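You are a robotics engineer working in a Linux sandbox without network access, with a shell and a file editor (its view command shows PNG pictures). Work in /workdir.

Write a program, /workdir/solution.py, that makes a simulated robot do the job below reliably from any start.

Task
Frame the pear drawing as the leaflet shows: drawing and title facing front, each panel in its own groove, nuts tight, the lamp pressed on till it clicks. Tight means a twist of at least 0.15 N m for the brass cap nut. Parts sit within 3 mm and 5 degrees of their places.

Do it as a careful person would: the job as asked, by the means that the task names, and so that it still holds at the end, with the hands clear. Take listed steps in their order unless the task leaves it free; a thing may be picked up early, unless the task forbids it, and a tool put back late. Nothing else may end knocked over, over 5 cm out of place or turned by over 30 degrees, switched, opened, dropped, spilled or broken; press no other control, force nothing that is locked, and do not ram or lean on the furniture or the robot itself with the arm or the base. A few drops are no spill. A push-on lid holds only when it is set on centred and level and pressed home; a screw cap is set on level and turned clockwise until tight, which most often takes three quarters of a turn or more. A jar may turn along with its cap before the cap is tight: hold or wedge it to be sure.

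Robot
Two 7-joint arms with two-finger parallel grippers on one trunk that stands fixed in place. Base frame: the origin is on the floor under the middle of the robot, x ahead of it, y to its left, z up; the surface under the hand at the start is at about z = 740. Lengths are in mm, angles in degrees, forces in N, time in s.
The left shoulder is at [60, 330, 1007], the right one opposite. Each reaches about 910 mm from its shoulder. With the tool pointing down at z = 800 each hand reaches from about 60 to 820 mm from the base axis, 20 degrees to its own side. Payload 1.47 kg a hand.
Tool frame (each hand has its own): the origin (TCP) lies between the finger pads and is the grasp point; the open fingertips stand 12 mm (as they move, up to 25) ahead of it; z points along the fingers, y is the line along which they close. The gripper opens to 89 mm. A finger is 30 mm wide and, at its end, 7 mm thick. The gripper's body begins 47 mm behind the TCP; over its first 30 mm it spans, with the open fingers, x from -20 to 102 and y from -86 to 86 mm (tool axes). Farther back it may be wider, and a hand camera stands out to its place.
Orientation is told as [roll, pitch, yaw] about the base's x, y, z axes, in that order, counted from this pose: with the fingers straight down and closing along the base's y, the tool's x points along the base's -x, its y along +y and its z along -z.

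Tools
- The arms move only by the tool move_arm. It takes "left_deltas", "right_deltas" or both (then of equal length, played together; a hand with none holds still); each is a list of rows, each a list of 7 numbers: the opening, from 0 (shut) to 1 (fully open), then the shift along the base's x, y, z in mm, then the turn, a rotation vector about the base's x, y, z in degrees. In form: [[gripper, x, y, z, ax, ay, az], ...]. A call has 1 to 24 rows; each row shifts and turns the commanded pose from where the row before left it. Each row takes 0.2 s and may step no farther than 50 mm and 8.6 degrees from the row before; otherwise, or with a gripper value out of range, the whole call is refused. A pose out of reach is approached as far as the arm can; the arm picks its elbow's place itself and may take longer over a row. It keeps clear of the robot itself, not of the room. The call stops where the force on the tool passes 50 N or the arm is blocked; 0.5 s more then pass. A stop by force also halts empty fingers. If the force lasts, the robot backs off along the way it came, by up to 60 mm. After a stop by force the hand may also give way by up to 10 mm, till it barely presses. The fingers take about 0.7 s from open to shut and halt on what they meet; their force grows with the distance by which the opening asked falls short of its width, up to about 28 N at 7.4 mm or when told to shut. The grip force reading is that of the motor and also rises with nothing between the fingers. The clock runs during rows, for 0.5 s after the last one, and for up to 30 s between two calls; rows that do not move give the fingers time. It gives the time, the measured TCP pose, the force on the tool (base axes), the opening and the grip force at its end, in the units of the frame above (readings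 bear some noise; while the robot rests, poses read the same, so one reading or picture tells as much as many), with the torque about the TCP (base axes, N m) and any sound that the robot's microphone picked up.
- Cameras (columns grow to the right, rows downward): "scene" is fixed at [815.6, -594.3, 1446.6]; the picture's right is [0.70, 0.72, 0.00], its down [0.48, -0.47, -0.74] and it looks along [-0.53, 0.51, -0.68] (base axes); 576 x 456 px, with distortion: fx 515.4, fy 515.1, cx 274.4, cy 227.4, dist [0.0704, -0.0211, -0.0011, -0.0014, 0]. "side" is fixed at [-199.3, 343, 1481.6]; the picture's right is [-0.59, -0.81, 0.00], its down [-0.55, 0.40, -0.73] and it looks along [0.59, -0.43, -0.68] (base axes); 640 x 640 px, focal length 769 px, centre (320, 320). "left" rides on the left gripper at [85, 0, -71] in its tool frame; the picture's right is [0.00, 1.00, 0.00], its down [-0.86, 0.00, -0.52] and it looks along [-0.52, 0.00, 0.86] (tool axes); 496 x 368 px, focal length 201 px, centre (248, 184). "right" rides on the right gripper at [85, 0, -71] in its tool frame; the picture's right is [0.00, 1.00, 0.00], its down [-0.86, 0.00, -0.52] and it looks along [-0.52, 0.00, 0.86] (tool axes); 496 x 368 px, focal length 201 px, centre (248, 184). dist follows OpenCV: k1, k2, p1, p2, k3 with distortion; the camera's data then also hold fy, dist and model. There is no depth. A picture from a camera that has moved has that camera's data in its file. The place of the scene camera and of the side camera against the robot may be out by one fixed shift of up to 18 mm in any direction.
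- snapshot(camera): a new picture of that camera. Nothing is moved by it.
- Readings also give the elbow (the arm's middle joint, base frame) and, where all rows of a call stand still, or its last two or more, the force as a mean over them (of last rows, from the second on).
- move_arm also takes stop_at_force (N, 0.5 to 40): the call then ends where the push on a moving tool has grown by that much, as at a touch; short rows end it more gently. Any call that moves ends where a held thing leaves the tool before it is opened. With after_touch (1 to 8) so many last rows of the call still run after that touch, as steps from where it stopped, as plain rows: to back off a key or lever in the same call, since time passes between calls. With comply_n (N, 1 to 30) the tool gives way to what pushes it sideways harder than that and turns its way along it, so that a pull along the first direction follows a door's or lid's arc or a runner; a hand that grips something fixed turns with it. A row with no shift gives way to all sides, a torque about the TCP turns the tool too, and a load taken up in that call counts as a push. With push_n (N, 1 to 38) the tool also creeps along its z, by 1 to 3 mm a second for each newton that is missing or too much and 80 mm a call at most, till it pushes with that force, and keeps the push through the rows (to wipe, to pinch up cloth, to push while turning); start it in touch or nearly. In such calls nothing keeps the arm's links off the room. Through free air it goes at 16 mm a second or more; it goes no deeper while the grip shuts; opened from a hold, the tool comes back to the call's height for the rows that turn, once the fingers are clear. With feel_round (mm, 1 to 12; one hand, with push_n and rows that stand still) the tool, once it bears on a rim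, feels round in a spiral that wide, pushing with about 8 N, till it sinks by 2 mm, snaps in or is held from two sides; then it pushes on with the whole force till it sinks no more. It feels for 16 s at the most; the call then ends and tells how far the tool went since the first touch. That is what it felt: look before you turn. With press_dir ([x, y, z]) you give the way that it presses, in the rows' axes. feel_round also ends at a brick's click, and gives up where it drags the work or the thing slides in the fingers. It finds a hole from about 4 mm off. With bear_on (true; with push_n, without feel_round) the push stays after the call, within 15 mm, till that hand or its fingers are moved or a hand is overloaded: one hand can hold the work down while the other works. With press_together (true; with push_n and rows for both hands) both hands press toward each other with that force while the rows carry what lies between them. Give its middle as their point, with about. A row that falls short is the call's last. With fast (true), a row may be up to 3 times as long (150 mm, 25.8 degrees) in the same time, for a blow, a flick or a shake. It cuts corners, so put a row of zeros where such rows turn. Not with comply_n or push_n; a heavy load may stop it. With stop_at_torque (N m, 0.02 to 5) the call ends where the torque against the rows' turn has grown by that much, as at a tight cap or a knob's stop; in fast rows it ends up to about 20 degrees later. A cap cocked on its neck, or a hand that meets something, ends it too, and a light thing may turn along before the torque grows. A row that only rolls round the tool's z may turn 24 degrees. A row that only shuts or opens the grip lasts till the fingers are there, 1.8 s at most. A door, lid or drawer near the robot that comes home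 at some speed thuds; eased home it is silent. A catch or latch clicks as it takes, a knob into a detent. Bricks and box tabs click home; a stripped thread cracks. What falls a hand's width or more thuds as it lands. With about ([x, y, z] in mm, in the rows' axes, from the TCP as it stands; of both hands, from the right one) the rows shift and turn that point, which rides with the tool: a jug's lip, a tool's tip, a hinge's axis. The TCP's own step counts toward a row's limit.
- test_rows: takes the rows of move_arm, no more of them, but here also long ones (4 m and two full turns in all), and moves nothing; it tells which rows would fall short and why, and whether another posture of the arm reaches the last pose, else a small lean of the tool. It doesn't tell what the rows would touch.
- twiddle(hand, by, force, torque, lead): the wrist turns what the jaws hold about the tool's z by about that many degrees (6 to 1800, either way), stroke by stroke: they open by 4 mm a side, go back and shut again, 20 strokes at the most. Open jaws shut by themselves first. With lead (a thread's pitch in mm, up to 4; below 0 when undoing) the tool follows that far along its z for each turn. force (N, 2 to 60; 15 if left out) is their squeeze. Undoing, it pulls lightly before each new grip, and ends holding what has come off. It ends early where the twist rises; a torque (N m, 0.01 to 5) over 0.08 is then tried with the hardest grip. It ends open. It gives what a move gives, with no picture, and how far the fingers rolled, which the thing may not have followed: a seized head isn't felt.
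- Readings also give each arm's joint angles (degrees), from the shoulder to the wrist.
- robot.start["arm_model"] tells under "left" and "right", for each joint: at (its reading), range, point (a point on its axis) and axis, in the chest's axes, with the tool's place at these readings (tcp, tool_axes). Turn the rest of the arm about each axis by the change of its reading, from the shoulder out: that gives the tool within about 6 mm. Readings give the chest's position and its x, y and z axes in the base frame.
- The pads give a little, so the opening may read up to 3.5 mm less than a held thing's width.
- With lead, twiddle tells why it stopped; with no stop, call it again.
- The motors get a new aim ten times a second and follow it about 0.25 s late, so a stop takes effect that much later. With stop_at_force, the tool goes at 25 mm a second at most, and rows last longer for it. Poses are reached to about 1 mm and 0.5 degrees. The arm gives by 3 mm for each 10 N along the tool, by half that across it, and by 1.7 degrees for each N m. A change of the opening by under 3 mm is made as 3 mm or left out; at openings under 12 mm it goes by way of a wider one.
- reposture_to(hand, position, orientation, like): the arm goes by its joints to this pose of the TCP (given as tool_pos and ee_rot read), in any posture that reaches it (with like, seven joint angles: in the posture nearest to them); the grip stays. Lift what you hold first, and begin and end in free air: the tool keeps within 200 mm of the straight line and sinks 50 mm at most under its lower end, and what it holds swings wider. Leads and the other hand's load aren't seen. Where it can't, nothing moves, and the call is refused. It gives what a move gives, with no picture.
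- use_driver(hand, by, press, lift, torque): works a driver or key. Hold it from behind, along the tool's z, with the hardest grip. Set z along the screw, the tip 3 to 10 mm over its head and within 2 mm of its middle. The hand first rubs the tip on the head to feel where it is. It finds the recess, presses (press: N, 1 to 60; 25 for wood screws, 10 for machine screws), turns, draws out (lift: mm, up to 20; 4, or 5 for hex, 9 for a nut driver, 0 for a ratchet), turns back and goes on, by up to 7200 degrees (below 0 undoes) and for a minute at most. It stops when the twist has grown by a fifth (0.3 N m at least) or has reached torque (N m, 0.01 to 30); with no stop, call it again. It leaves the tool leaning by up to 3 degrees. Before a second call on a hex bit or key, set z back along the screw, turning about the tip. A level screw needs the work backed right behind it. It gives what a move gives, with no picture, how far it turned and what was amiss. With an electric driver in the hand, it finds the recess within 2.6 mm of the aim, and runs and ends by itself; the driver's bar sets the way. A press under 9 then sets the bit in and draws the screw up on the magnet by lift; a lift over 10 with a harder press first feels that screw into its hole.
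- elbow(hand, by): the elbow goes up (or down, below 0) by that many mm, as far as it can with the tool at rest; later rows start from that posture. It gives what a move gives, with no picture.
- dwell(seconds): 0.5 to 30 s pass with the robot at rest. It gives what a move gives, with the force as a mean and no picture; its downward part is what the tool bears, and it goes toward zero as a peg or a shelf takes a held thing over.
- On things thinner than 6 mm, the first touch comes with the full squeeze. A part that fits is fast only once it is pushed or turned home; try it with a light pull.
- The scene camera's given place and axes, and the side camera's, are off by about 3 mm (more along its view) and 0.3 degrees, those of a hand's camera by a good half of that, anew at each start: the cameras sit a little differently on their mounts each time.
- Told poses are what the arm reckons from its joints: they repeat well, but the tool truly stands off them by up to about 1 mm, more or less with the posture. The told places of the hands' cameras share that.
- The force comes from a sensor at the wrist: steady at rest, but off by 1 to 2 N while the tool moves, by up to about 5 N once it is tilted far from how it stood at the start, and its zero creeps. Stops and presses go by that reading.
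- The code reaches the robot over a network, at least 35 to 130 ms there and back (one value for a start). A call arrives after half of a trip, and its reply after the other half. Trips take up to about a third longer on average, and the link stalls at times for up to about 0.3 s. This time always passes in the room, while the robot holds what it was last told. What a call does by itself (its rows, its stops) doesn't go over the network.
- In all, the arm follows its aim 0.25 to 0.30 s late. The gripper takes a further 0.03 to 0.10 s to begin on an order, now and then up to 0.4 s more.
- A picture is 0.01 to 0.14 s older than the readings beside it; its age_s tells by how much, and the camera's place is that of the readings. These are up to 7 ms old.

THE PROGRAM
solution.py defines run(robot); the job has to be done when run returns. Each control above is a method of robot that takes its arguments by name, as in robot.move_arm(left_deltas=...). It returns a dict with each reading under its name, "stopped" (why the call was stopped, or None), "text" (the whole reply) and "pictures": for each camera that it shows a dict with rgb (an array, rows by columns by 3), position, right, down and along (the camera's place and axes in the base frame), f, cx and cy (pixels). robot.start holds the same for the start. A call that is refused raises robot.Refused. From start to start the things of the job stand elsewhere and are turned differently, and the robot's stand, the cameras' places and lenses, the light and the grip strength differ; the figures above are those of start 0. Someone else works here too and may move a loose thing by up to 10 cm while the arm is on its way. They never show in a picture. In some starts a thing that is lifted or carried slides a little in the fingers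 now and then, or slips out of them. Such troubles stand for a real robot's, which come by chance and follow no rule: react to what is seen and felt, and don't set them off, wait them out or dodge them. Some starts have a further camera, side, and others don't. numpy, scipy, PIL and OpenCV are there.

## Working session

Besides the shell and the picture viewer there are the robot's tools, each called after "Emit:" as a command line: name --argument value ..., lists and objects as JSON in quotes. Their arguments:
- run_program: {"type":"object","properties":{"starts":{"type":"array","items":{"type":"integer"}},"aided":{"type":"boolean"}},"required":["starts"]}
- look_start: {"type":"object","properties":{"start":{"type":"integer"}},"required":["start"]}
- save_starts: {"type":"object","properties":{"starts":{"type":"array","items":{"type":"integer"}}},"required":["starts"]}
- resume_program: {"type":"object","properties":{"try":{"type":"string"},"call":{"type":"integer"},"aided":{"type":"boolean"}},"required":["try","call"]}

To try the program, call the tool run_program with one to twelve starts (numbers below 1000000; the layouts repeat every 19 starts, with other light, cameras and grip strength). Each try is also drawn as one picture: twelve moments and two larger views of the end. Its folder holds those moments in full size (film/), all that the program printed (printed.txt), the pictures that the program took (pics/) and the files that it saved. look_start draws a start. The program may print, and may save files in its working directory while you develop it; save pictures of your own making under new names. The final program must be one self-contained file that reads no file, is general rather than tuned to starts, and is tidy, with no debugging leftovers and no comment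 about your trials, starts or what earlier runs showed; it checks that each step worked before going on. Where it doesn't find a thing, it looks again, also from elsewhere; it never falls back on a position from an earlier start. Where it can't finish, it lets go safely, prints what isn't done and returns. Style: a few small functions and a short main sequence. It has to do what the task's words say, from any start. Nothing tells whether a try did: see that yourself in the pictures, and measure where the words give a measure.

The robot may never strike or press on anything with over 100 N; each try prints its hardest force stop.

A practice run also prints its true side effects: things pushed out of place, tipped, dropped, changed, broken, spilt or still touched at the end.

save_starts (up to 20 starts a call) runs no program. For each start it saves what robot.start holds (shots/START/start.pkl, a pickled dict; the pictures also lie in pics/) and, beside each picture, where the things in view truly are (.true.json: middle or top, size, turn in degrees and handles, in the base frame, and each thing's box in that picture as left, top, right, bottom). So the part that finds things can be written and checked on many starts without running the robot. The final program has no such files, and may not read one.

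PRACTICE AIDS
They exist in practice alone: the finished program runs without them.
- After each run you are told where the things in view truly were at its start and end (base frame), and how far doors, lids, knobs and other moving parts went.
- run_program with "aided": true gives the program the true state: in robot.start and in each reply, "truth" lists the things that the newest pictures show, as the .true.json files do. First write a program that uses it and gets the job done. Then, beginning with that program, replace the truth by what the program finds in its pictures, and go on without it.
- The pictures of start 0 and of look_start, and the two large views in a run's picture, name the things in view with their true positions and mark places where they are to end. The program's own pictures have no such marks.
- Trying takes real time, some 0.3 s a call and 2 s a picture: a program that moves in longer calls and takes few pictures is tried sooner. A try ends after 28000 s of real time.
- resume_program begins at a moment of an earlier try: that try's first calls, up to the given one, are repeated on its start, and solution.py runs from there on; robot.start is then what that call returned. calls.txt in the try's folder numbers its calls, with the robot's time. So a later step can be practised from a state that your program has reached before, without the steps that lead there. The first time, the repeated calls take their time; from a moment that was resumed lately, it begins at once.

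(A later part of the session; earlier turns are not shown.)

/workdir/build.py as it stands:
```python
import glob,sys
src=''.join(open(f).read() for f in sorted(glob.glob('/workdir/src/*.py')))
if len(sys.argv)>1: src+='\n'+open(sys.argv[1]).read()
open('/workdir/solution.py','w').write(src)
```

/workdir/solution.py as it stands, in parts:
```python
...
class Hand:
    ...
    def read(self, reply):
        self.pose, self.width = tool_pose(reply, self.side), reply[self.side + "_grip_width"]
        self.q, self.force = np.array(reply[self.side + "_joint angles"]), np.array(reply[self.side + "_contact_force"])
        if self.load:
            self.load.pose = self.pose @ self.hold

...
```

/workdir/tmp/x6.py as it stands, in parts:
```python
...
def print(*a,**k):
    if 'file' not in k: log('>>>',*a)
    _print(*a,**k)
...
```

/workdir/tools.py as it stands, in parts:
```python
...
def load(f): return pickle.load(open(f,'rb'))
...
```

```bash
cd /workdir; for s in 76 80; do echo == $s; egrep "PLAN|LIE|>>>|  ! .*left the" runs/046_start$s/log.txt | sed "s/the commanded pose.*//; s/ ([0-9]*s, real.*//; s/\.0\([],]\)/\1/g; s/, / /g; s/stopped in row.*left the tool/LEFT/" | egrep -v "backing|drawing|mount|pane|lamp" | cut -c8-130; done
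```

```text
== 76
#24 PLAN short rail left c47 w40 lean 16/0 tip[0 -0 5] to short rail [405 -95 768]
#53 PLAN post right c37 w40 lean 15/75 tip[0 -5 61] to post [405 12 754]
#58 >>> Trouble: the post is no longer where it was
#75 PLAN post left c35 w40 lean 45/45 tip[0 2 61] to post [405 12 754]
#85    ! left move_arm [548.6 -218.2 800.1] [0.6 -0.2 -0.1] [0.01 0.06 -0.07] LEFT; 
#85 >>> Trouble: the post slipped out of the fingers
#103 PLAN post right c36 w40 lean 60/30 tip[0 4 63] to post [405 12 754]
#132 PLAN post right c38 w40 lean 0/90 tip[0 9 113] to post [405 -201 754]
#293 PLAN long rail left c23 w40 lean 0/0 tip[0 -0 2] to long rail [405 -95 933]
#332 PLAN nut right c4 w24 lean 0/0 tip[-0 -0 2] to nut [405 -201 949]
#368 PLAN nut right c4 w24 lean 0/0 tip[-0 0 2] to nut [405 11 949]
#485 PLAN title right c86 w3 lean 0/0 tip[0 6 12] to rest [257 -214 746]
#525 LIE 4 [257 -214 759] -> [255 -213.7 759] up [0 -0 1] sup 0.56 mark [0.82 -0.41 -0.4 -0.13] []
#525 PLAN title left c64 w60 lean 55/55 tip[9 0 21] to title [369 -95 761]
#538 >>> Trouble: the left hand finds no way
#573 LIE 4 [655 187 753] -> [654.7 185.9 753] up [0 0 1] sup 0.73 mark [0.5 -0.33 -0.18 0.09] []
#607 LIE 4 [655 186 753] -> [654.8 185.5 753] up [0 -0 1] sup 0.78 mark [0.6 -0.35 -0.29 -0.11] []
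#607 PLAN title left c74 w60 lean 55/55 tip[9 0 21] to title [369 -95 761]
== 80
#24 PLAN short rail right c26 w40 lean 9/0 tip[0 -0 3] to short rail [505 -45 768]
#51 PLAN post right c19 w40 lean 30/30 tip[0 -2 113] to post [505 -152 754]
#83 PLAN post right c60 w40 lean 0/0 tip[0 9 113] to rest [390 147 757]
#114 PLAN post left c37 w40 lean 30/60 tip[0 1 149] to post [505 61 754]
#269 PLAN long rail left c23 w40 lean 0/0 tip[0 -0 2] to long rail [505 -45 933]
#278    ! left move_arm [369.7 -191.2 794.9] [-0.1 0.2 0.3] [-0.05 -0.01 0] LEFT; 
#278 >>> Trouble: the long rail slipped out of the fingers
#301 PLAN long rail right c26 w40 lean 0/0 tip[0 -0 2] to long rail [505 -45 933]
#328 PLAN nut right c3 w24 lean 0/0 tip[-0 0 2] to nut [505 -151 949]
#363 PLAN nut right c4 w24 lean 0/0 tip[-0 0 2] to nut [505 61 949]
#373    ! right move_arm [526.7 -143.3 1078.6] [-0.7 0.3 0.5] [-0.01 -0.11 0] LEFT; 
#373 >>> Trouble: the nut slipped out of the fingers
#405 LIE 4 [492 -174 781] -> [497.3 -170.1 774.3] up [-0 0 1] sup 0.53 mark 0.0 []
#405 >>> Trouble: no hand can take the nut
#433 LIE 4 [496 -170 778] -> [492.7 -173.6 777.7] up [0.01 1 0.01] sup 0.7 mark 0.82 []
#433 PLAN nut right c110 w24 lean 30/30 tip[-0 -7 3] to rest [393 30 758]
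#471 LIE 4 [393 20 758] -> [392.8 14 756.4] up [-0 1 -0] sup 0.58 mark 0.63 []
#471 PLAN nut left c36 w24 lean 60/30 tip[0 5 1] to rest [344 -43 746]
#486    ! left move_arm [368.8 -9.3 933.1] [-0.9 0.6 0.3] [-0.08 -0.06 -0.13] LEFT; 
#486 >>> Trouble: the nut slipped out of the fingers
#519 LIE 4 [384 11 760] -> [384.1 11.4 755.9] up [-0 0 -1] sup 0.54 mark 2.8 []
#519 PLAN nut left c112 w24 lean 60/30 tip[5 -8 5] to rest [360 -122 758]
#556 LIE 4 [363 -113 758] -> [365.6 -109.7 757.8] up [-0 1 0] sup 0.51 mark 0.8 []
#556 PLAN nut left c49 w24 lean 60/30 tip[0 3 -1] to rest [349 4 746]
#571    ! left move_arm [421.1 -121.9 1218.2] [-0.5 0.5 0.2] [-0.06 -0.04 -0.04] LEFT; 
#571 >>> Trouble: the nut slipped out of the fingers
#604 LIE 4 [377 -213 761] -> [377.2 -212.9 754.6] up [-0.02 0.02 -1] sup 0.62 mark 2.8 []
#604 PLAN nut left c136 w24 lean 60/30 tip[3 6 3] to rest [331 -141 758]
#617    ! left move_arm [370 -204.1 904.3] [-0.4 -0.4 -0.3] [0.02 -0.07 0.04] LEFT; 
#617 >>> Trouble: the nut slipped out of the fingers
#651 LIE 4 [382 -215 761] -> [381.9 -214.7 755.9] up [-0 -0 -1] sup 0.49 mark 2.6 []
#651 PLAN nut right c121 w24 lean 60/30 tip[0 9 5] to rest [342 -170 758]
#687 LIE 4 [340 -160 758] -> [342.7 -157.9 757.8] up [-0 1 0] sup 0.55 mark 0.67 []
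#687 PLAN nut right c52 w24 lean 60/30 tip[0 3 -1] to rest [349 -42 746]
#726 LIE 4 [349 -42 756] -> [348 -43.9 755.9] up [0 0 1] sup 0.58 mark 0.0 []
#726 PLAN nut left c18 w24 lean 0/0 tip[-0 0 2] to nut [505 61 949]
#832 PLAN title right c91 w60 lean 25/25 tip[1 0 19] to title [469 -46 761]
```

View /workdir/runs/046_start76/film.png

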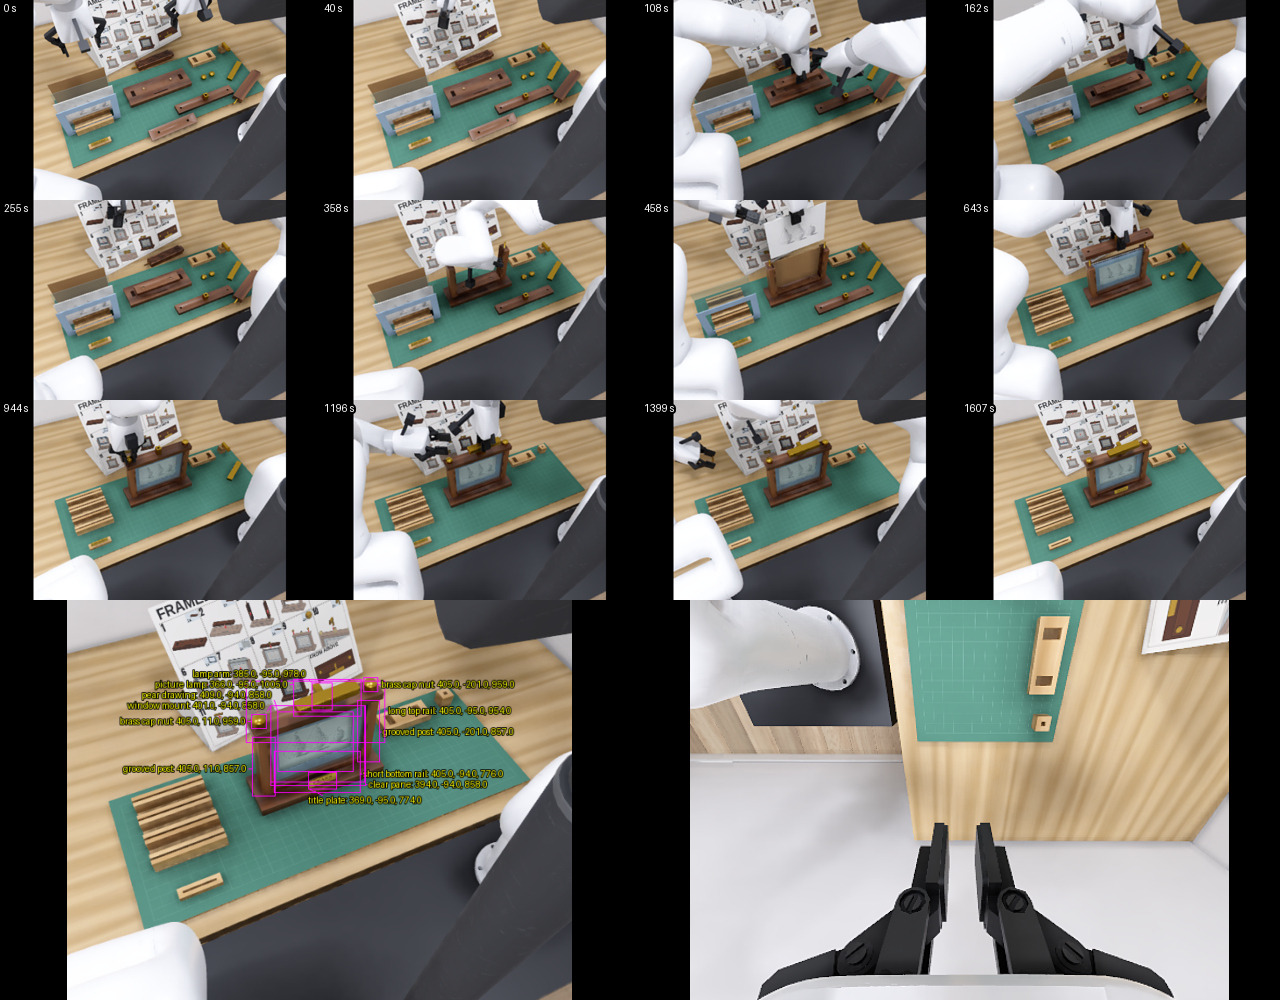

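```bash
cd /workdir; ls runs/046_start76/film; python - <<'E'
import cv2,numpy as np,glob,json
a=cv2.imread('runs/046_start76/film.png')[660:820,240:410]
f=sorted(glob.glob('runs/046_start76/film/*'));g=sorted(glob.glob('runs/046_start77/film/*'))
s=cv2.imread('start0/pics/000_side.png');print(s.shape)
b=s[100:350,230:495]
ims=[cv2.resize(x,(600,565),interpolation=cv2.INTER_CUBIC) for x in (a,b)]
cv2.imwrite('tmp/m1.png',np.hstack(ims))
for t in json.load(open(glob.glob('shots/0/pics/*side.true.json')[0])):
    if isinstance(t,dict) and ('lamp' in t['name'] or 'rail' in t['name']): print(t)
E
```

```text
00_0s.png
01_40s.png
02_108s.png
03_162s.png
04_255s.png
05_358s.png
06_458s.png
07_643s.png
08_944s.png
09_1196s.png
10_1399s.png
11_1607s.png
(640, 640, 3)
```

View /workdir/tmp/m1.png

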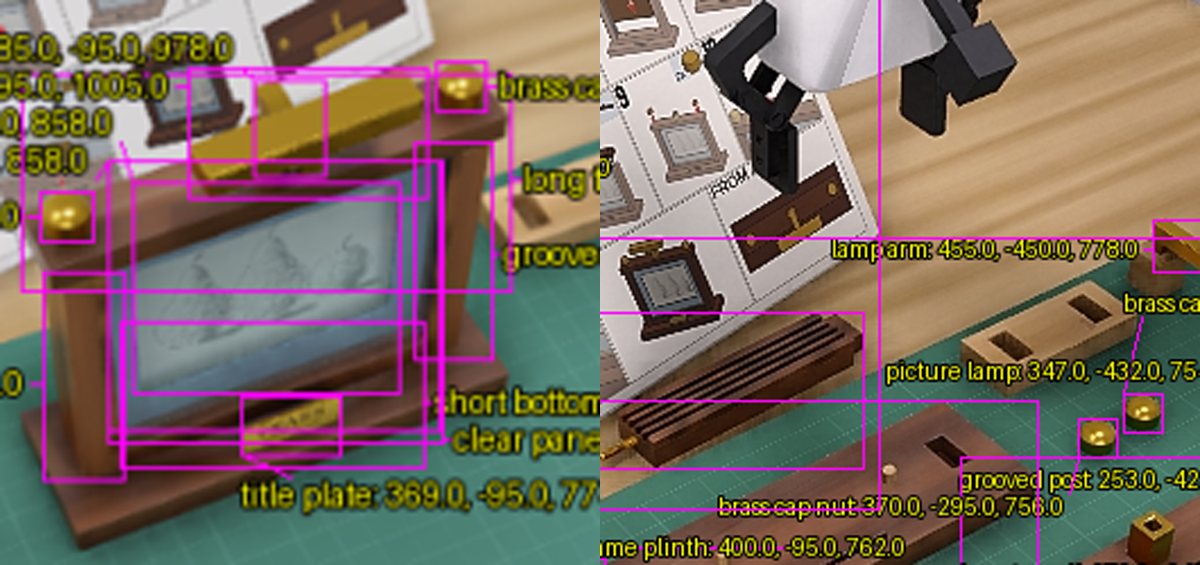

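```bash
cd /workdir; python build.py; wc -l solution.py; awk '{ if (length($0)>130) n++; if (length($0)>m) m=length($0)} END {print n, m}' solution.py; python - <<'E'
import ast,re,collections
s=open('solution.py').read();t=ast.parse(s);words=collections.Counter(re.findall(r'\w+',s))
names=[n.name for n in ast.walk(t) if isinstance(n,(ast.FunctionDef,ast.ClassDef))]+[n.id for n in ast.walk(t) if isinstance(n,ast.Name) and isinstance(n.ctx,ast.Store)]
print('unused',[n for n in set(names) if words[n]<2])
for f in ast.walk(t):
    if isinstance(f,ast.FunctionDef):
        st={n.id for n in ast.walk(f) if isinstance(n,ast.Name) and isinstance(n.ctx,ast.Store)}|{a.arg for a in f.args.args};ld={n.id for n in ast.walk(f) if isinstance(n,ast.Name) and isinstance(n.ctx,ast.Load)}
        if st-ld-{'_','self'}: print('local',f.name,st-ld-{'_','self'})
print(sorted([(f.end_lineno-f.lineno+1,f.name) for f in ast.walk(t) if isinstance(f,ast.FunctionDef)])[-6:])
E
grep -n "open(\|print(\|pickle\|truth\|time\." solution.py | cut -c1-160; grep -n "  # \|^# [A-Z]" solution.py | sed 's/.*# /# /' | cut -c1-120; cat src/d_arm.py
```

```text
1770 solution.py
18 141
unused ['__call__']
local find_leaflet {'best'}
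[(24, 'hunt'), (24, 'survey'), (27, 'fit'), (27, 'press'), (28, 'place'), (32, 'find')]
1417:    A post had better lie than stand; a toppled nut or title is set up by a quarter turn at a time."""
1769:            print(f"Trouble: {trouble}")
1770:    print("Not done: " + ", ".join(seat.name for seat in scene.empty()) if scene.empty() else "The drawing is framed.")
# The plinth's frame (middle of its underside, x toward the back) is the frame of the whole board.
# with a margin all round
# A post stands on its tenon, with its grooves toward +y.
# how far the part goes in from where it would first meet a rim
# what it goes into
# the turns about z at which it fits
# how far above the seat the fingers let go
# where it is pressed, in its own frame
# how far over the rim it is brought
# how hard it may meet a rim without turning in the fingers (N)
# whether its slot is so narrow that the hand has to feel round for it
# a panel goes in tilted, with one corner so far ahead of its middle
# at these heights over the rim the part is held so far aside, along its y
# from the seat to a flat spot, where a small part is first stood to feel how it is held
# In the leaflet's order.
# the robot's own, between the arms
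# for the other arm
# the distance that a travelling hand likes to keep
# a smaller turn only adds to the error
# the thing in the fingers, its pose in the tool's frame, its width
# it has pictures of the parts
# how much wider than a part the fingers come to it
# how far back along the fingers that way begins
# slanting fingers reach below a nut
# round the plinth; nothing is put down there
# in the part's frame
# to come to the part in, and to hover over the goal in
# it is screwed on about the tool's axis
# how far a part may be off in the fingers (tool axes)
# so thin a plate is known better than one picture tells
# a flat plate is caught only by fingertips that bear on the table
# the arm has given way, and rows count from where it was told to go


# ---------------------------------------------------------------- arms

MAST = box((-160, 0), 150, (0, 2000))  # the robot's own, between the arms


def tool_pose(reply, side):
    turn = Rotation.from_euler("xyz", reply[side + "_ee_rot"], degrees=True).as_matrix()
    return pose(reply[side + "_tool_pos"], turn @ np.diag([-1.0, 1, -1]))


class Arm:
    """One arm's kinematics; works on whole batches of postures (n x 7)."""

    def __init__(self, start, side):
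        model = start["arm_model"][side]
        chest = pose(start["chest position"], np.transpose(start["chest axes"]))
        self.at, self.range = np.array(model["at"]), np.array(model["range"])
        self.points, self.axes = apply(chest, model["point"]), unit(np.array(model["axis"]) @ chest[:3, :3].T)
        self.cross = np.cross(np.eye(3), self.axes[:, None])
        self.tool = chest @ pose(model["tcp"], Rotation.from_matrix(np.transpose(model["tool_axes"])).as_matrix())
        self.shoulder = self.points[1]
        self.column = pose(self.shoulder) @ box(110, 110, (-300, 70))
        self.keep_out = pose(self.shoulder) @ box(180, 180, (-300, 250))  # for the other arm
        self.outward = np.sign(self.shoulder[1])
        mirror, ahead = np.diag([1, -self.outward, 1, 1]), -self.outward * self.axes[4]
        elbow, forearm, wrist = [aimed(self.points[5], z, self.axes[j]) @ mirror
                                 for z, j in ((ahead, 3), (ahead, 5), (self.tool[:3, 2], 5))]
        upper_arm = aimed(self.shoulder, self.points[3] - self.shoulder, self.axes[3])
        self.bones = np.array([upper_arm @ box(110, 140, (-45, 345)), elbow @ box((-42, 122), (-105, 50), (-388, -230)),
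                               elbow @ box(80, 80, (-230, -120)), forearm @ box(70, (-100, -30), (-150, 35)),
                               wrist @ box(78, (-95, 48), 78), wrist @ box(span(-76, 76), 76, (-45, 100))])

    def links(self, q):
        """How each link has moved since the start."""
        a = np.radians(q - self.at)[..., None, None]
        links = np.tile(np.eye(4), (len(q), 7, 1, 1))
        links[..., :3, :3] += np.sin(a) * self.cross + (1 - np.cos(a)) * (self.cross @ self.cross)
        links[..., :3, 3] = self.points - (links[..., :3, :3] @ self.points[..., None])[..., 0]
        for j in range(1, 7):
            links[:, j] = links[:, j - 1] @ links[:, j]
        return links

    def tools(self, q):
        return self.links(q)[:, 6] @ self.tool

    def boxes(self, q):
        """The arm's boxes, from the upper arm out."""
        return self.links(q)[:, [2, 3, 3, 4, 5, 5]] @ self.bones

    def slack(self, q):
        """How far the joints are from their ends, and the elbow from stretched."""
        return np.minimum(np.minimum(q - self.range[:, 0], self.range[:, 1] - q).min(-1), (q[..., 3] - 23) / 2)

    def solve(self, targets, q, rounds=4, swing=None):
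        """The postures nearest to q that put the tool at the targets, and by how much they miss.

        With swing, the upper arm's roll is drawn toward that angle as well."""
        q = np.array(np.broadcast_to(q, (len(targets), 7)), float)
        for left in range(rounds, -1, -1):
            links = self.links(q)
            T = links[:, 6] @ self.tool
            shift, turn = gap(T, targets)
            error = np.c_[shift, 300 * np.radians(turn)]
            if not left:
                return q, norm(error)
            axes = (links[..., :3, :3] @ self.axes[..., None])[..., 0]
            points = (links[..., :3, :3] @ self.points[..., None])[..., 0] + links[..., :3, 3]
            J = np.concatenate([np.cross(axes, T[:, None, :3, 3] - points), 300 * axes], 2)
            drift = np.zeros_like(q)
            if swing is not None and left > 3:
                drift[:, 2] = np.radians(np.clip(swing - q[:, 2], -25, 25))
            error = error * np.minimum(1, 150 / (norm(error)[:, None] + 1e-9)) - (drift[:, None] @ J)[:, 0]
            step = J @ np.linalg.solve(J.transpose(0, 2, 1) @ J + 100 * np.eye(6), error[..., None])
            q += np.degrees(step[..., 0] + drift)

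    def postures(self, targets, swing=0):
        """Elbow-up postures for the targets, and by how much they miss."""
        q = np.tile([0, 0, 0, 110, 0, 70, 0.0], (len(targets), 1))
        ahead = self.tools(q[:1])[0, :2, 3] - self.shoulder[:2]
        wrist = (targets[:, :3, 3] - 200 * targets[:, :3, 2] - self.shoulder)[:, :2]
        q[:, 0] = np.degrees(np.angle((wrist @ (1, 1j)) / (ahead @ (1, 1j)))) * self.axes[0, 2]
        R = self.tools(q)[:, :3, :3].transpose(0, 2, 1) @ targets[:, :3, :3]
        roll = np.degrees(np.arctan2(R[:, 1, 0] - R[:, 0, 1], R[:, 0, 0] + R[:, 1, 1]))
        q[:, 6] = roll * np.sign(self.axes[6] @ self.tool[:3, 2])
        q, miss = self.solve(targets, q, 16, swing)
        q[:, ::2] = (q[:, ::2] + 180) % 360 - 180
        return q, miss

    def track(self, paths, q):
        """The postures in which the controller follows each path (n x m poses) from q, and the worst miss."""
        postures, misses = [], []
        for targets in np.swapaxes(paths, 0, 1):
            q, miss = self.solve(targets, q)
            postures.append(q)
            misses.append(miss)
        return np.stack(postures, 1), np.max(misses, 0)
```

```bash
cd /workdir && grep -n "best, middle" src/*.py; awk 'length>130 {print FILENAME": "FNR": "length}' src/*.py; wc -l src/*.py solution.py; cat build.py
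```

```text
src/f_scene.py:31:    best, middle = None, board @ pose((280, 0, -6))
src/a_geom.py: 112: 131
src/a_geom.py: 180: 132
src/b_kit.py: 31: 135
src/c_vision.py: 20: 136
src/c_vision.py: 233: 141
src/c_vision.py: 262: 132
src/c_vision.py: 283: 133
src/e_hand.py: 89: 140
src/e_hand.py: 96: 131
src/e_hand.py: 195: 131
src/f_scene.py: 182: 134
src/f_scene.py: 193: 137
src/g_plan.py: 51: 133
src/g_plan.py: 52: 135
src/g_plan.py: 84: 131
src/h_work.py: 45: 131
src/h_work.py: 114: 131
src/h_work.py: 193: 136
   226 src/a_geom.py
   109 src/b_kit.py
   345 src/c_vision.py
    98 src/d_arm.py
   218 src/e_hand.py
   234 src/f_scene.py
   235 src/g_plan.py
   305 src/h_work.py
  1770 solution.py
  3540 total
import glob,sys
src=''.join(open(f).read() for f in sorted(glob.glob('/workdir/src/*.py')))
if len(sys.argv)>1: src+='\n'+open(sys.argv[1]).read()
open('/workdir/solution.py','w').write(src)
```

```bash
cd /workdir && sed -n 25,45p src/f_scene.py; awk 'length>130 {print FILENAME": "FNR": "$0}' src/*.py
```

```text
def find_leaflet(board, evidence):
    """The leaflet's pose on the table."""
    sheet = apply(LEAFLET.blocks[0], np.mgrid[0:1, -0.95:1:0.19, -0.95:1:0.19].reshape(3, -1).T)
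    beside = apply(LEAFLET.blocks[0], [(0, y, z) for y in (-1.08, 1.08) for z in np.arange(-0.9, 0.3, 0.1)]
                   + [(0, y, -1.1) for y in np.arange(-0.9, 1, 0.1)])
    best, middle = None, board @ pose((280, 0, -6))
    for step in (40, 13, 4):
        poses = np.array([middle @ pose((step * x, step * y, 0), step / 4 * yaw * Z)
                          for x in range(-3, 4) for y in range(-7, 8) for yaw in range(-3, 4)])
        votes = [evidence(apply(poses, points), PAPER).mean(1) for points in (sheet, beside)]
        middle = poses[np.argmax(votes[0] - 0.5 * votes[1])]
    return fit_one(LEAFLET, middle, (5, 5, 0.1, 0.01, 0.01, 2), evidence.views)


def rack_order(views, slots, names):
    """Which of the named panels stands in which slot: each but the pane has a colour of its own."""
    looks = []
    for k, T in enumerate(slots):
        border = apply(T, [(0, y, 139) for y in range(-90, 91, 10)])
        others = np.vstack([NO_BOXES] + [S @ PANEL.boxes for S in slots[:k] + slots[k + 1:]])
src/a_geom.py: 112:     n, m, k = np.nonzero(np.all([(begin[near, j] < high[..., j, None]) & (end[near, j] > low[..., j, None]) for j in range(3)], 0))
src/a_geom.py: 180:     """Boxes, further lines drawn on them, and round bodies, of which others may show from below; a colour for each box and body."""
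src/b_kit.py: 31:             underside=[turned(0, 0, profile) for profile in ([(11.8, 4)] + DOME, [(11.8, 4)], [(7, 0), (7, 4)], [(7, 0)], [(2.7, 0)])])
src/c_vision.py: 20:     return np.dstack([walnut, np.maximum(brass, glint), paper, ramp(blue, 0.04, 0.1), brown, ramp(red, -0.15, -0.3)]).astype(np.float32)
src/c_vision.py: 233:         votes = self(apply(poses, np.vstack([shape.spots, shape.beyond])), np.r_[shape.spot_colours, [shape.colours[0]] * len(shape.beyond)])
src/c_vision.py: 262:     """Above 0 where the title's front shows its large letters along the top, below 0 where it shows none, 0 where it isn't seen."""
src/c_vision.py: 283:         moves[:, :3, 3], moves[:, :3, :3] = shift * steps[:, :3], Rotation.from_rotvec(turn * steps[:, 3:], degrees=True).as_matrix()
src/e_hand.py: 89:         """For each posture, how free it is of the obstacles (mm) and of its limits: the joints' ends and, with a load, the table's edge."""
src/e_hand.py: 96:             free.append(6 + (apply(inv(self.scene.board) @ tools @ self.hold, [self.load.shape.middle])[:, 0, 0] - TABLE_EDGE) / 4)
src/e_hand.py: 195:         rests = np.array([aimed(self.arm.shoulder + (x, y * outward, 150), -Z, -outward * X) for x, y in ((250, 110), (130, 220))])
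src/f_scene.py: 182:         merit = support(NUT, T, views, blockers) + 0.15 * hollowness(T, views, blockers) - within(apply(T, [NUT.middle]), blockers)[0]
src/f_scene.py: 193:     return support(TITLE, best, views, blockers), max(flips, key=lambda T: lettering(T, views, blockers) - norm(gap(before, T)[1]) / 900)
src/g_plan.py: 51:     width, holds = TITLE.size @ across, list(itertools.product((1, -1), (0.9, 0.2), range(-10, 11, 5), range(-60, 61, 15), (0, 180)))
src/g_plan.py: 52:     tips = np.array([aimed(TITLE.middle, face * X, across) @ pose((aside, 0, depth), lean * Y) @ pose(15 * np.sign(lean) * X, turn * Z)
src/g_plan.py: 84:     stations = [(tools @ pose(-back * Z), width + PLAY) for back in (0, 20, 45)] + [(raised(tools, rise), width) for rise in rises]
src/h_work.py: 45:     jobs += [(base.shape, base.pose, (0.4, 0.4, 0.4, 0.1, 0.1, 3 if base.shape is LAMP_ARM else 0.1), base.pose) for base in bases]
src/h_work.py: 114:     grasp = raised(part.pose @ plan.tool, -1.8 * toppled(part))  # a flat plate is caught only by fingertips that bear on the table
src/h_work.py: 193:                 hand.move([pose(aside / 2) @ raised(goal, seat.gap - 3) @ inv(hand.hold)], step=4, stop_at_force=8 if seat.lead else 10)
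```

```bash
cd /workdir && cp solution.py tmp/sol_before_wrap.py && python - <<'E'
exec(open('/workdir/ed.py').read())
import inspect
print(open('/workdir/ed.py').read())
E
for s in "a_geom 108 114" "a_geom 178 182" "b_kit 28 32" "c_vision 12 21" "c_vision 230 237" "c_vision 280 285" "e_hand 88 98" "e_hand 193 197" "f_scene 178 194" "g_plan 48 55" "g_plan 82 86" "h_work 42 47" "h_work 112 116" "h_work 189 195"; do set -- $s; echo "--- $1"; sed -n "$2,$3p" src/$1.py; done
```

```text
def sub(f,*pairs):
    s=open('/workdir/src/'+f).read()
    for a,b in zip(pairs[::2],pairs[1::2]):
        assert a in s,(f,a)
        s=s.replace(a,b)
    open('/workdir/src/'+f,'w').write(s)
def between(f,a,b,new):
    s=open('/workdir/src/'+f).read();i=s.index(a);j=s.index(b,i+1) if b else len(s)
    open('/workdir/src/'+f,'w').write(s[:i]+new+s[j:])

--- a_geom
def separation(sets, boxes, reach=40):
    """For each set of boxes (n x m), its distance from the other boxes: below 0 inside, at most reach."""
    (low, high), (begin, end) = bounds(sets, reach), bounds(boxes, 0)
    near = np.flatnonzero(((begin < high.max((0, 1), initial=-1e9)) & (end > low.min((0, 1), initial=1e9))).all(-1))
    n, m, k = np.nonzero(np.all([(begin[near, j] < high[..., j, None]) & (end[near, j] > low[..., j, None]) for j in range(3)], 0))
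    a, b = sets[n, m, :3], boxes[near[k], :3]
    sides = np.concatenate([a[..., :3], b[..., :3]], 2)
--- a_geom

class Shape:
    """Boxes, further lines drawn on them, and round bodies, of which others may show from below; a colour for each box and body."""

    def __init__(self, boxes, lines=(), rounds=(), colours=0, spacing=3.0, clear=False, underside=()):
--- b_kit
PANEL, PANE = [Shape([box(3, 200, (0, 148))], clear=clear) for clear in (False, True)]
DOME = [(11.8, 12), (8, 17), (3, 19.8)]
NUT = Shape([], rounds=[turned(0, 0, [(7.5, 0), (11.8, 3.5)] + DOME), turned(0, 0, DOME)], colours=BRASS, spacing=1.5,
            underside=[turned(0, 0, profile) for profile in ([(11.8, 4)] + DOME, [(11.8, 4)], [(7, 0), (7, 4)], [(7, 0)], [(2.7, 0)])])
LAMP_ARM = Shape([box((-45, 6), 12, (37, 49)), box(8, 8, (0, 37)), box(span(-39, 6), 6, (49, 57))], colours=BRASS, spacing=1.5)
--- c_vision
    logs = logs - logs[..., 1:2]
    red, _, blue = np.moveaxis(logs - np.median(logs[-12:-2, 180:320], (0, 1)), -1, 0)
    dark = np.log(178 / (image[..., 1] + 8))
    walnut = ramp(red + 0.6 * blue + 0.15 * dark, 0.06, 0.14) * ramp(red, 0.06, 0.14)
    brass = ramp(-blue - 1.2 * np.maximum(0, red - 0.1), 0.36, 0.5) * ramp(red, -0.2, -0.1)
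    glint = 0.7 * ramp(image[..., :2].min(-1), 235, 248)
    paper = ramp(np.hypot(red, blue), 0.16, 0.1) * ramp(dark, 0.5, 0.3)
    brown = ramp(red, 0.12, 0.18) * ramp(blue, -0.15, -0.25)
    return np.dstack([walnut, np.maximum(brass, glint), paper, ramp(blue, 0.04, 0.1), brown, ramp(red, -0.15, -0.3)]).astype(np.float32)

--- c_vision

    def score(self, shape, poses):
        """How well the shape's colours show within it, and not beyond."""
        votes = self(apply(poses, np.vstack([shape.spots, shape.beyond])), np.r_[shape.spot_colours, [shape.colours[0]] * len(shape.beyond)])
        return votes[..., :len(shape.spots)].mean(-1) - 0.3 * np.maximum(votes[..., len(shape.spots):], -0.5).mean(-1)


def grooviness(T, views, blockers):
--- c_vision
        steps = random.normal(size=((2 if size > 0.5 else 8) * len(keep), 6))
        steps *= size * (random.random(steps.shape) < 0.4)
        moves = np.tile(np.eye(4), (len(steps), 1, 1))
        moves[:, :3, 3], moves[:, :3, :3] = shift * steps[:, :3], Rotation.from_rotvec(turn * steps[:, 3:], degrees=True).as_matrix()
        tries = poses @ moves.reshape(-1, *poses.shape)
        tries, tried = np.vstack([poses[None], tries]), np.vstack([scores, score(tries)])
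--- e_hand
    def clearance(self, q, carried, obstacles, limits=True):
        """For each posture, how free it is of the obstacles (mm) and of its limits: the joints' ends and, with a load, the table's edge."""
        flat = q.reshape(-1, 7)
        tools = self.arm.tools(flat)
        free = [separation(np.concatenate([tools[:, None] @ carried, self.arm.boxes(flat)[:, 1:]], 1), obstacles, ROOM)]
        if limits:
            free.append(4 * self.arm.slack(flat))
        if limits and self.load:
            free.append(6 + (apply(inv(self.scene.board) @ tools @ self.hold, [self.load.shape.middle])[:, 0, 0] - TABLE_EDGE) / 4)
        return np.min(free, 0).reshape(q.shape[:-1])

--- e_hand
        """Goes out of the other hand's way; tells whether it moved."""
        outward = self.arm.outward
        rests = np.array([aimed(self.arm.shoulder + (x, y * outward, 150), -Z, -outward * X) for x, y in ((250, 110), (130, 220))])
        q, free = self.postures(rests[:, None], self.carried(), np.vstack([self.obstacles(), self.other.body()]))
        k = free.argmax()
--- f_scene
    for spread, turn, tilt in itertools.product((4, 2.5, 1), range(0, 360, 10), (0, 90, 180)):
        T = pose(RANDOM.normal(apply(lie, NUT.middle), spread), board[:3, :3])
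        T = T @ pose(turn=turn * Z * (tilt == 90)) @ pose(turn=tilt * X) @ pose(-NUT.middle)
        T = fit_one(NUT, T, [4] * 3 + [0.01 + 3 * (tilt > 0)] * 3, views, blockers, (5, 3, 1.5))
        merit = support(NUT, T, views, blockers) + 0.15 * hollowness(T, views, blockers) - within(apply(T, [NUT.middle]), blockers)[0]
        if merit > best:
            best, lie = merit, T
    return best, lie


def title_lie(before, lie, views, blockers):
    """Which way round the title at about this pose is: its pose, after its merit. If its letters don't show, it is as before."""
    fits = [fit_one(TITLE, T, [2] * 6, views, blockers) for T in (before, lie)]
    best = max(fits, key=lambda T: support(TITLE, T, views, blockers))
    flips = rolled(TITLE, best, (0, 180), (0, 180))
    return support(TITLE, best, views, blockers), max(flips, key=lambda T: lettering(T, views, blockers) - norm(gap(before, T)[1]) / 900)

--- g_plan

def title_pinches(across):
    """Where the title lies flat, it is pinched by two edges, with fingertips that all but touch what it lies on."""
    width, holds = TITLE.size @ across, list(itertools.product((1, -1), (0.9, 0.2), range(-10, 11, 5), range(-60, 61, 15), (0, 180)))
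    tips = np.array([aimed(TITLE.middle, face * X, across) @ pose((aside, 0, depth), lean * Y) @ pose(15 * np.sign(lean) * X, turn * Z)
                     for face, depth, aside, lean, turn in holds])
    poorness = np.array([50 + width / 20 - 15 * depth + abs(aside) / 2 + 8 * bool(lean) for _, depth, aside, lean, _ in holds])
    return width, tips @ pose(-fingertip(width) * Z), poorness
--- g_plan
    """How free the hand is as it comes open to each tool pose, and shut at these heights over it."""
    room = np.full(len(tools), 10.0)
    stations = [(tools @ pose(-back * Z), width + PLAY) for back in (0, 20, 45)] + [(raised(tools, rise), width) for rise in rises]
    for poses, opening in stations:
        k = np.flatnonzero(room > 0)
--- h_work

    fits = [fit([(shape, T, np.where(sigma > 1, sigma, 0.01), frame)], views, blockers, (5, 3, 2), 0.5)[0] for T in guesses]
    jobs = [(shape, max([guesses[0], *fits], key=merit), np.minimum(sigma, 1.5), frame)]
    jobs += [(base.shape, base.pose, (0.4, 0.4, 0.4, 0.1, 0.1, 3 if base.shape is LAMP_ARM else 0.1), base.pose) for base in bases]
    T, *found = fit(jobs, views, scene.others(part, *bases), (3, 2, 1.5, 1.5), 0.8)
    hits = edge_hits(PLINTH, found[0], views, grown(np.vstack([scene.others(part, scene.plinth), T @ shape.boxes]), -0.3))
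--- h_work
    hand.travel(grasp @ pose(-APPROACH * Z), plan.postures[0], [grasp, raised(grasp, lift_for(part))])
    part.pose = sight(hand, part, 0.45 if plan.seat.name == "nut" else 0.3)
    grasp = raised(part.pose @ plan.tool, -1.8 * toppled(part))  # a flat plate is caught only by fingertips that bear on the table
    hand.move([grasp @ pose(-25 * Z)], step=15)
    if hand.move([grasp], step=5, stop_at_force=8)["stopped"] and norm(gap(hand.pose, grasp)[0]) > 3:
--- h_work
                hand.push_down(**search)
        height, astray = standing(part, goal)
        if seat.name == "rest" or height < (max(entry, seat.gap) + seat.depth) / 2 and (seat.felt or astray < 3.5):
            if entry > seat.gap - 3:
                hand.move([pose(aside / 2) @ raised(goal, seat.gap - 3) @ inv(hand.hold)], step=4, stop_at_force=8 if seat.lead else 10)
            if not seat.lead or standing(part, goal)[0] < seat.gap + 15:
                return goal
```

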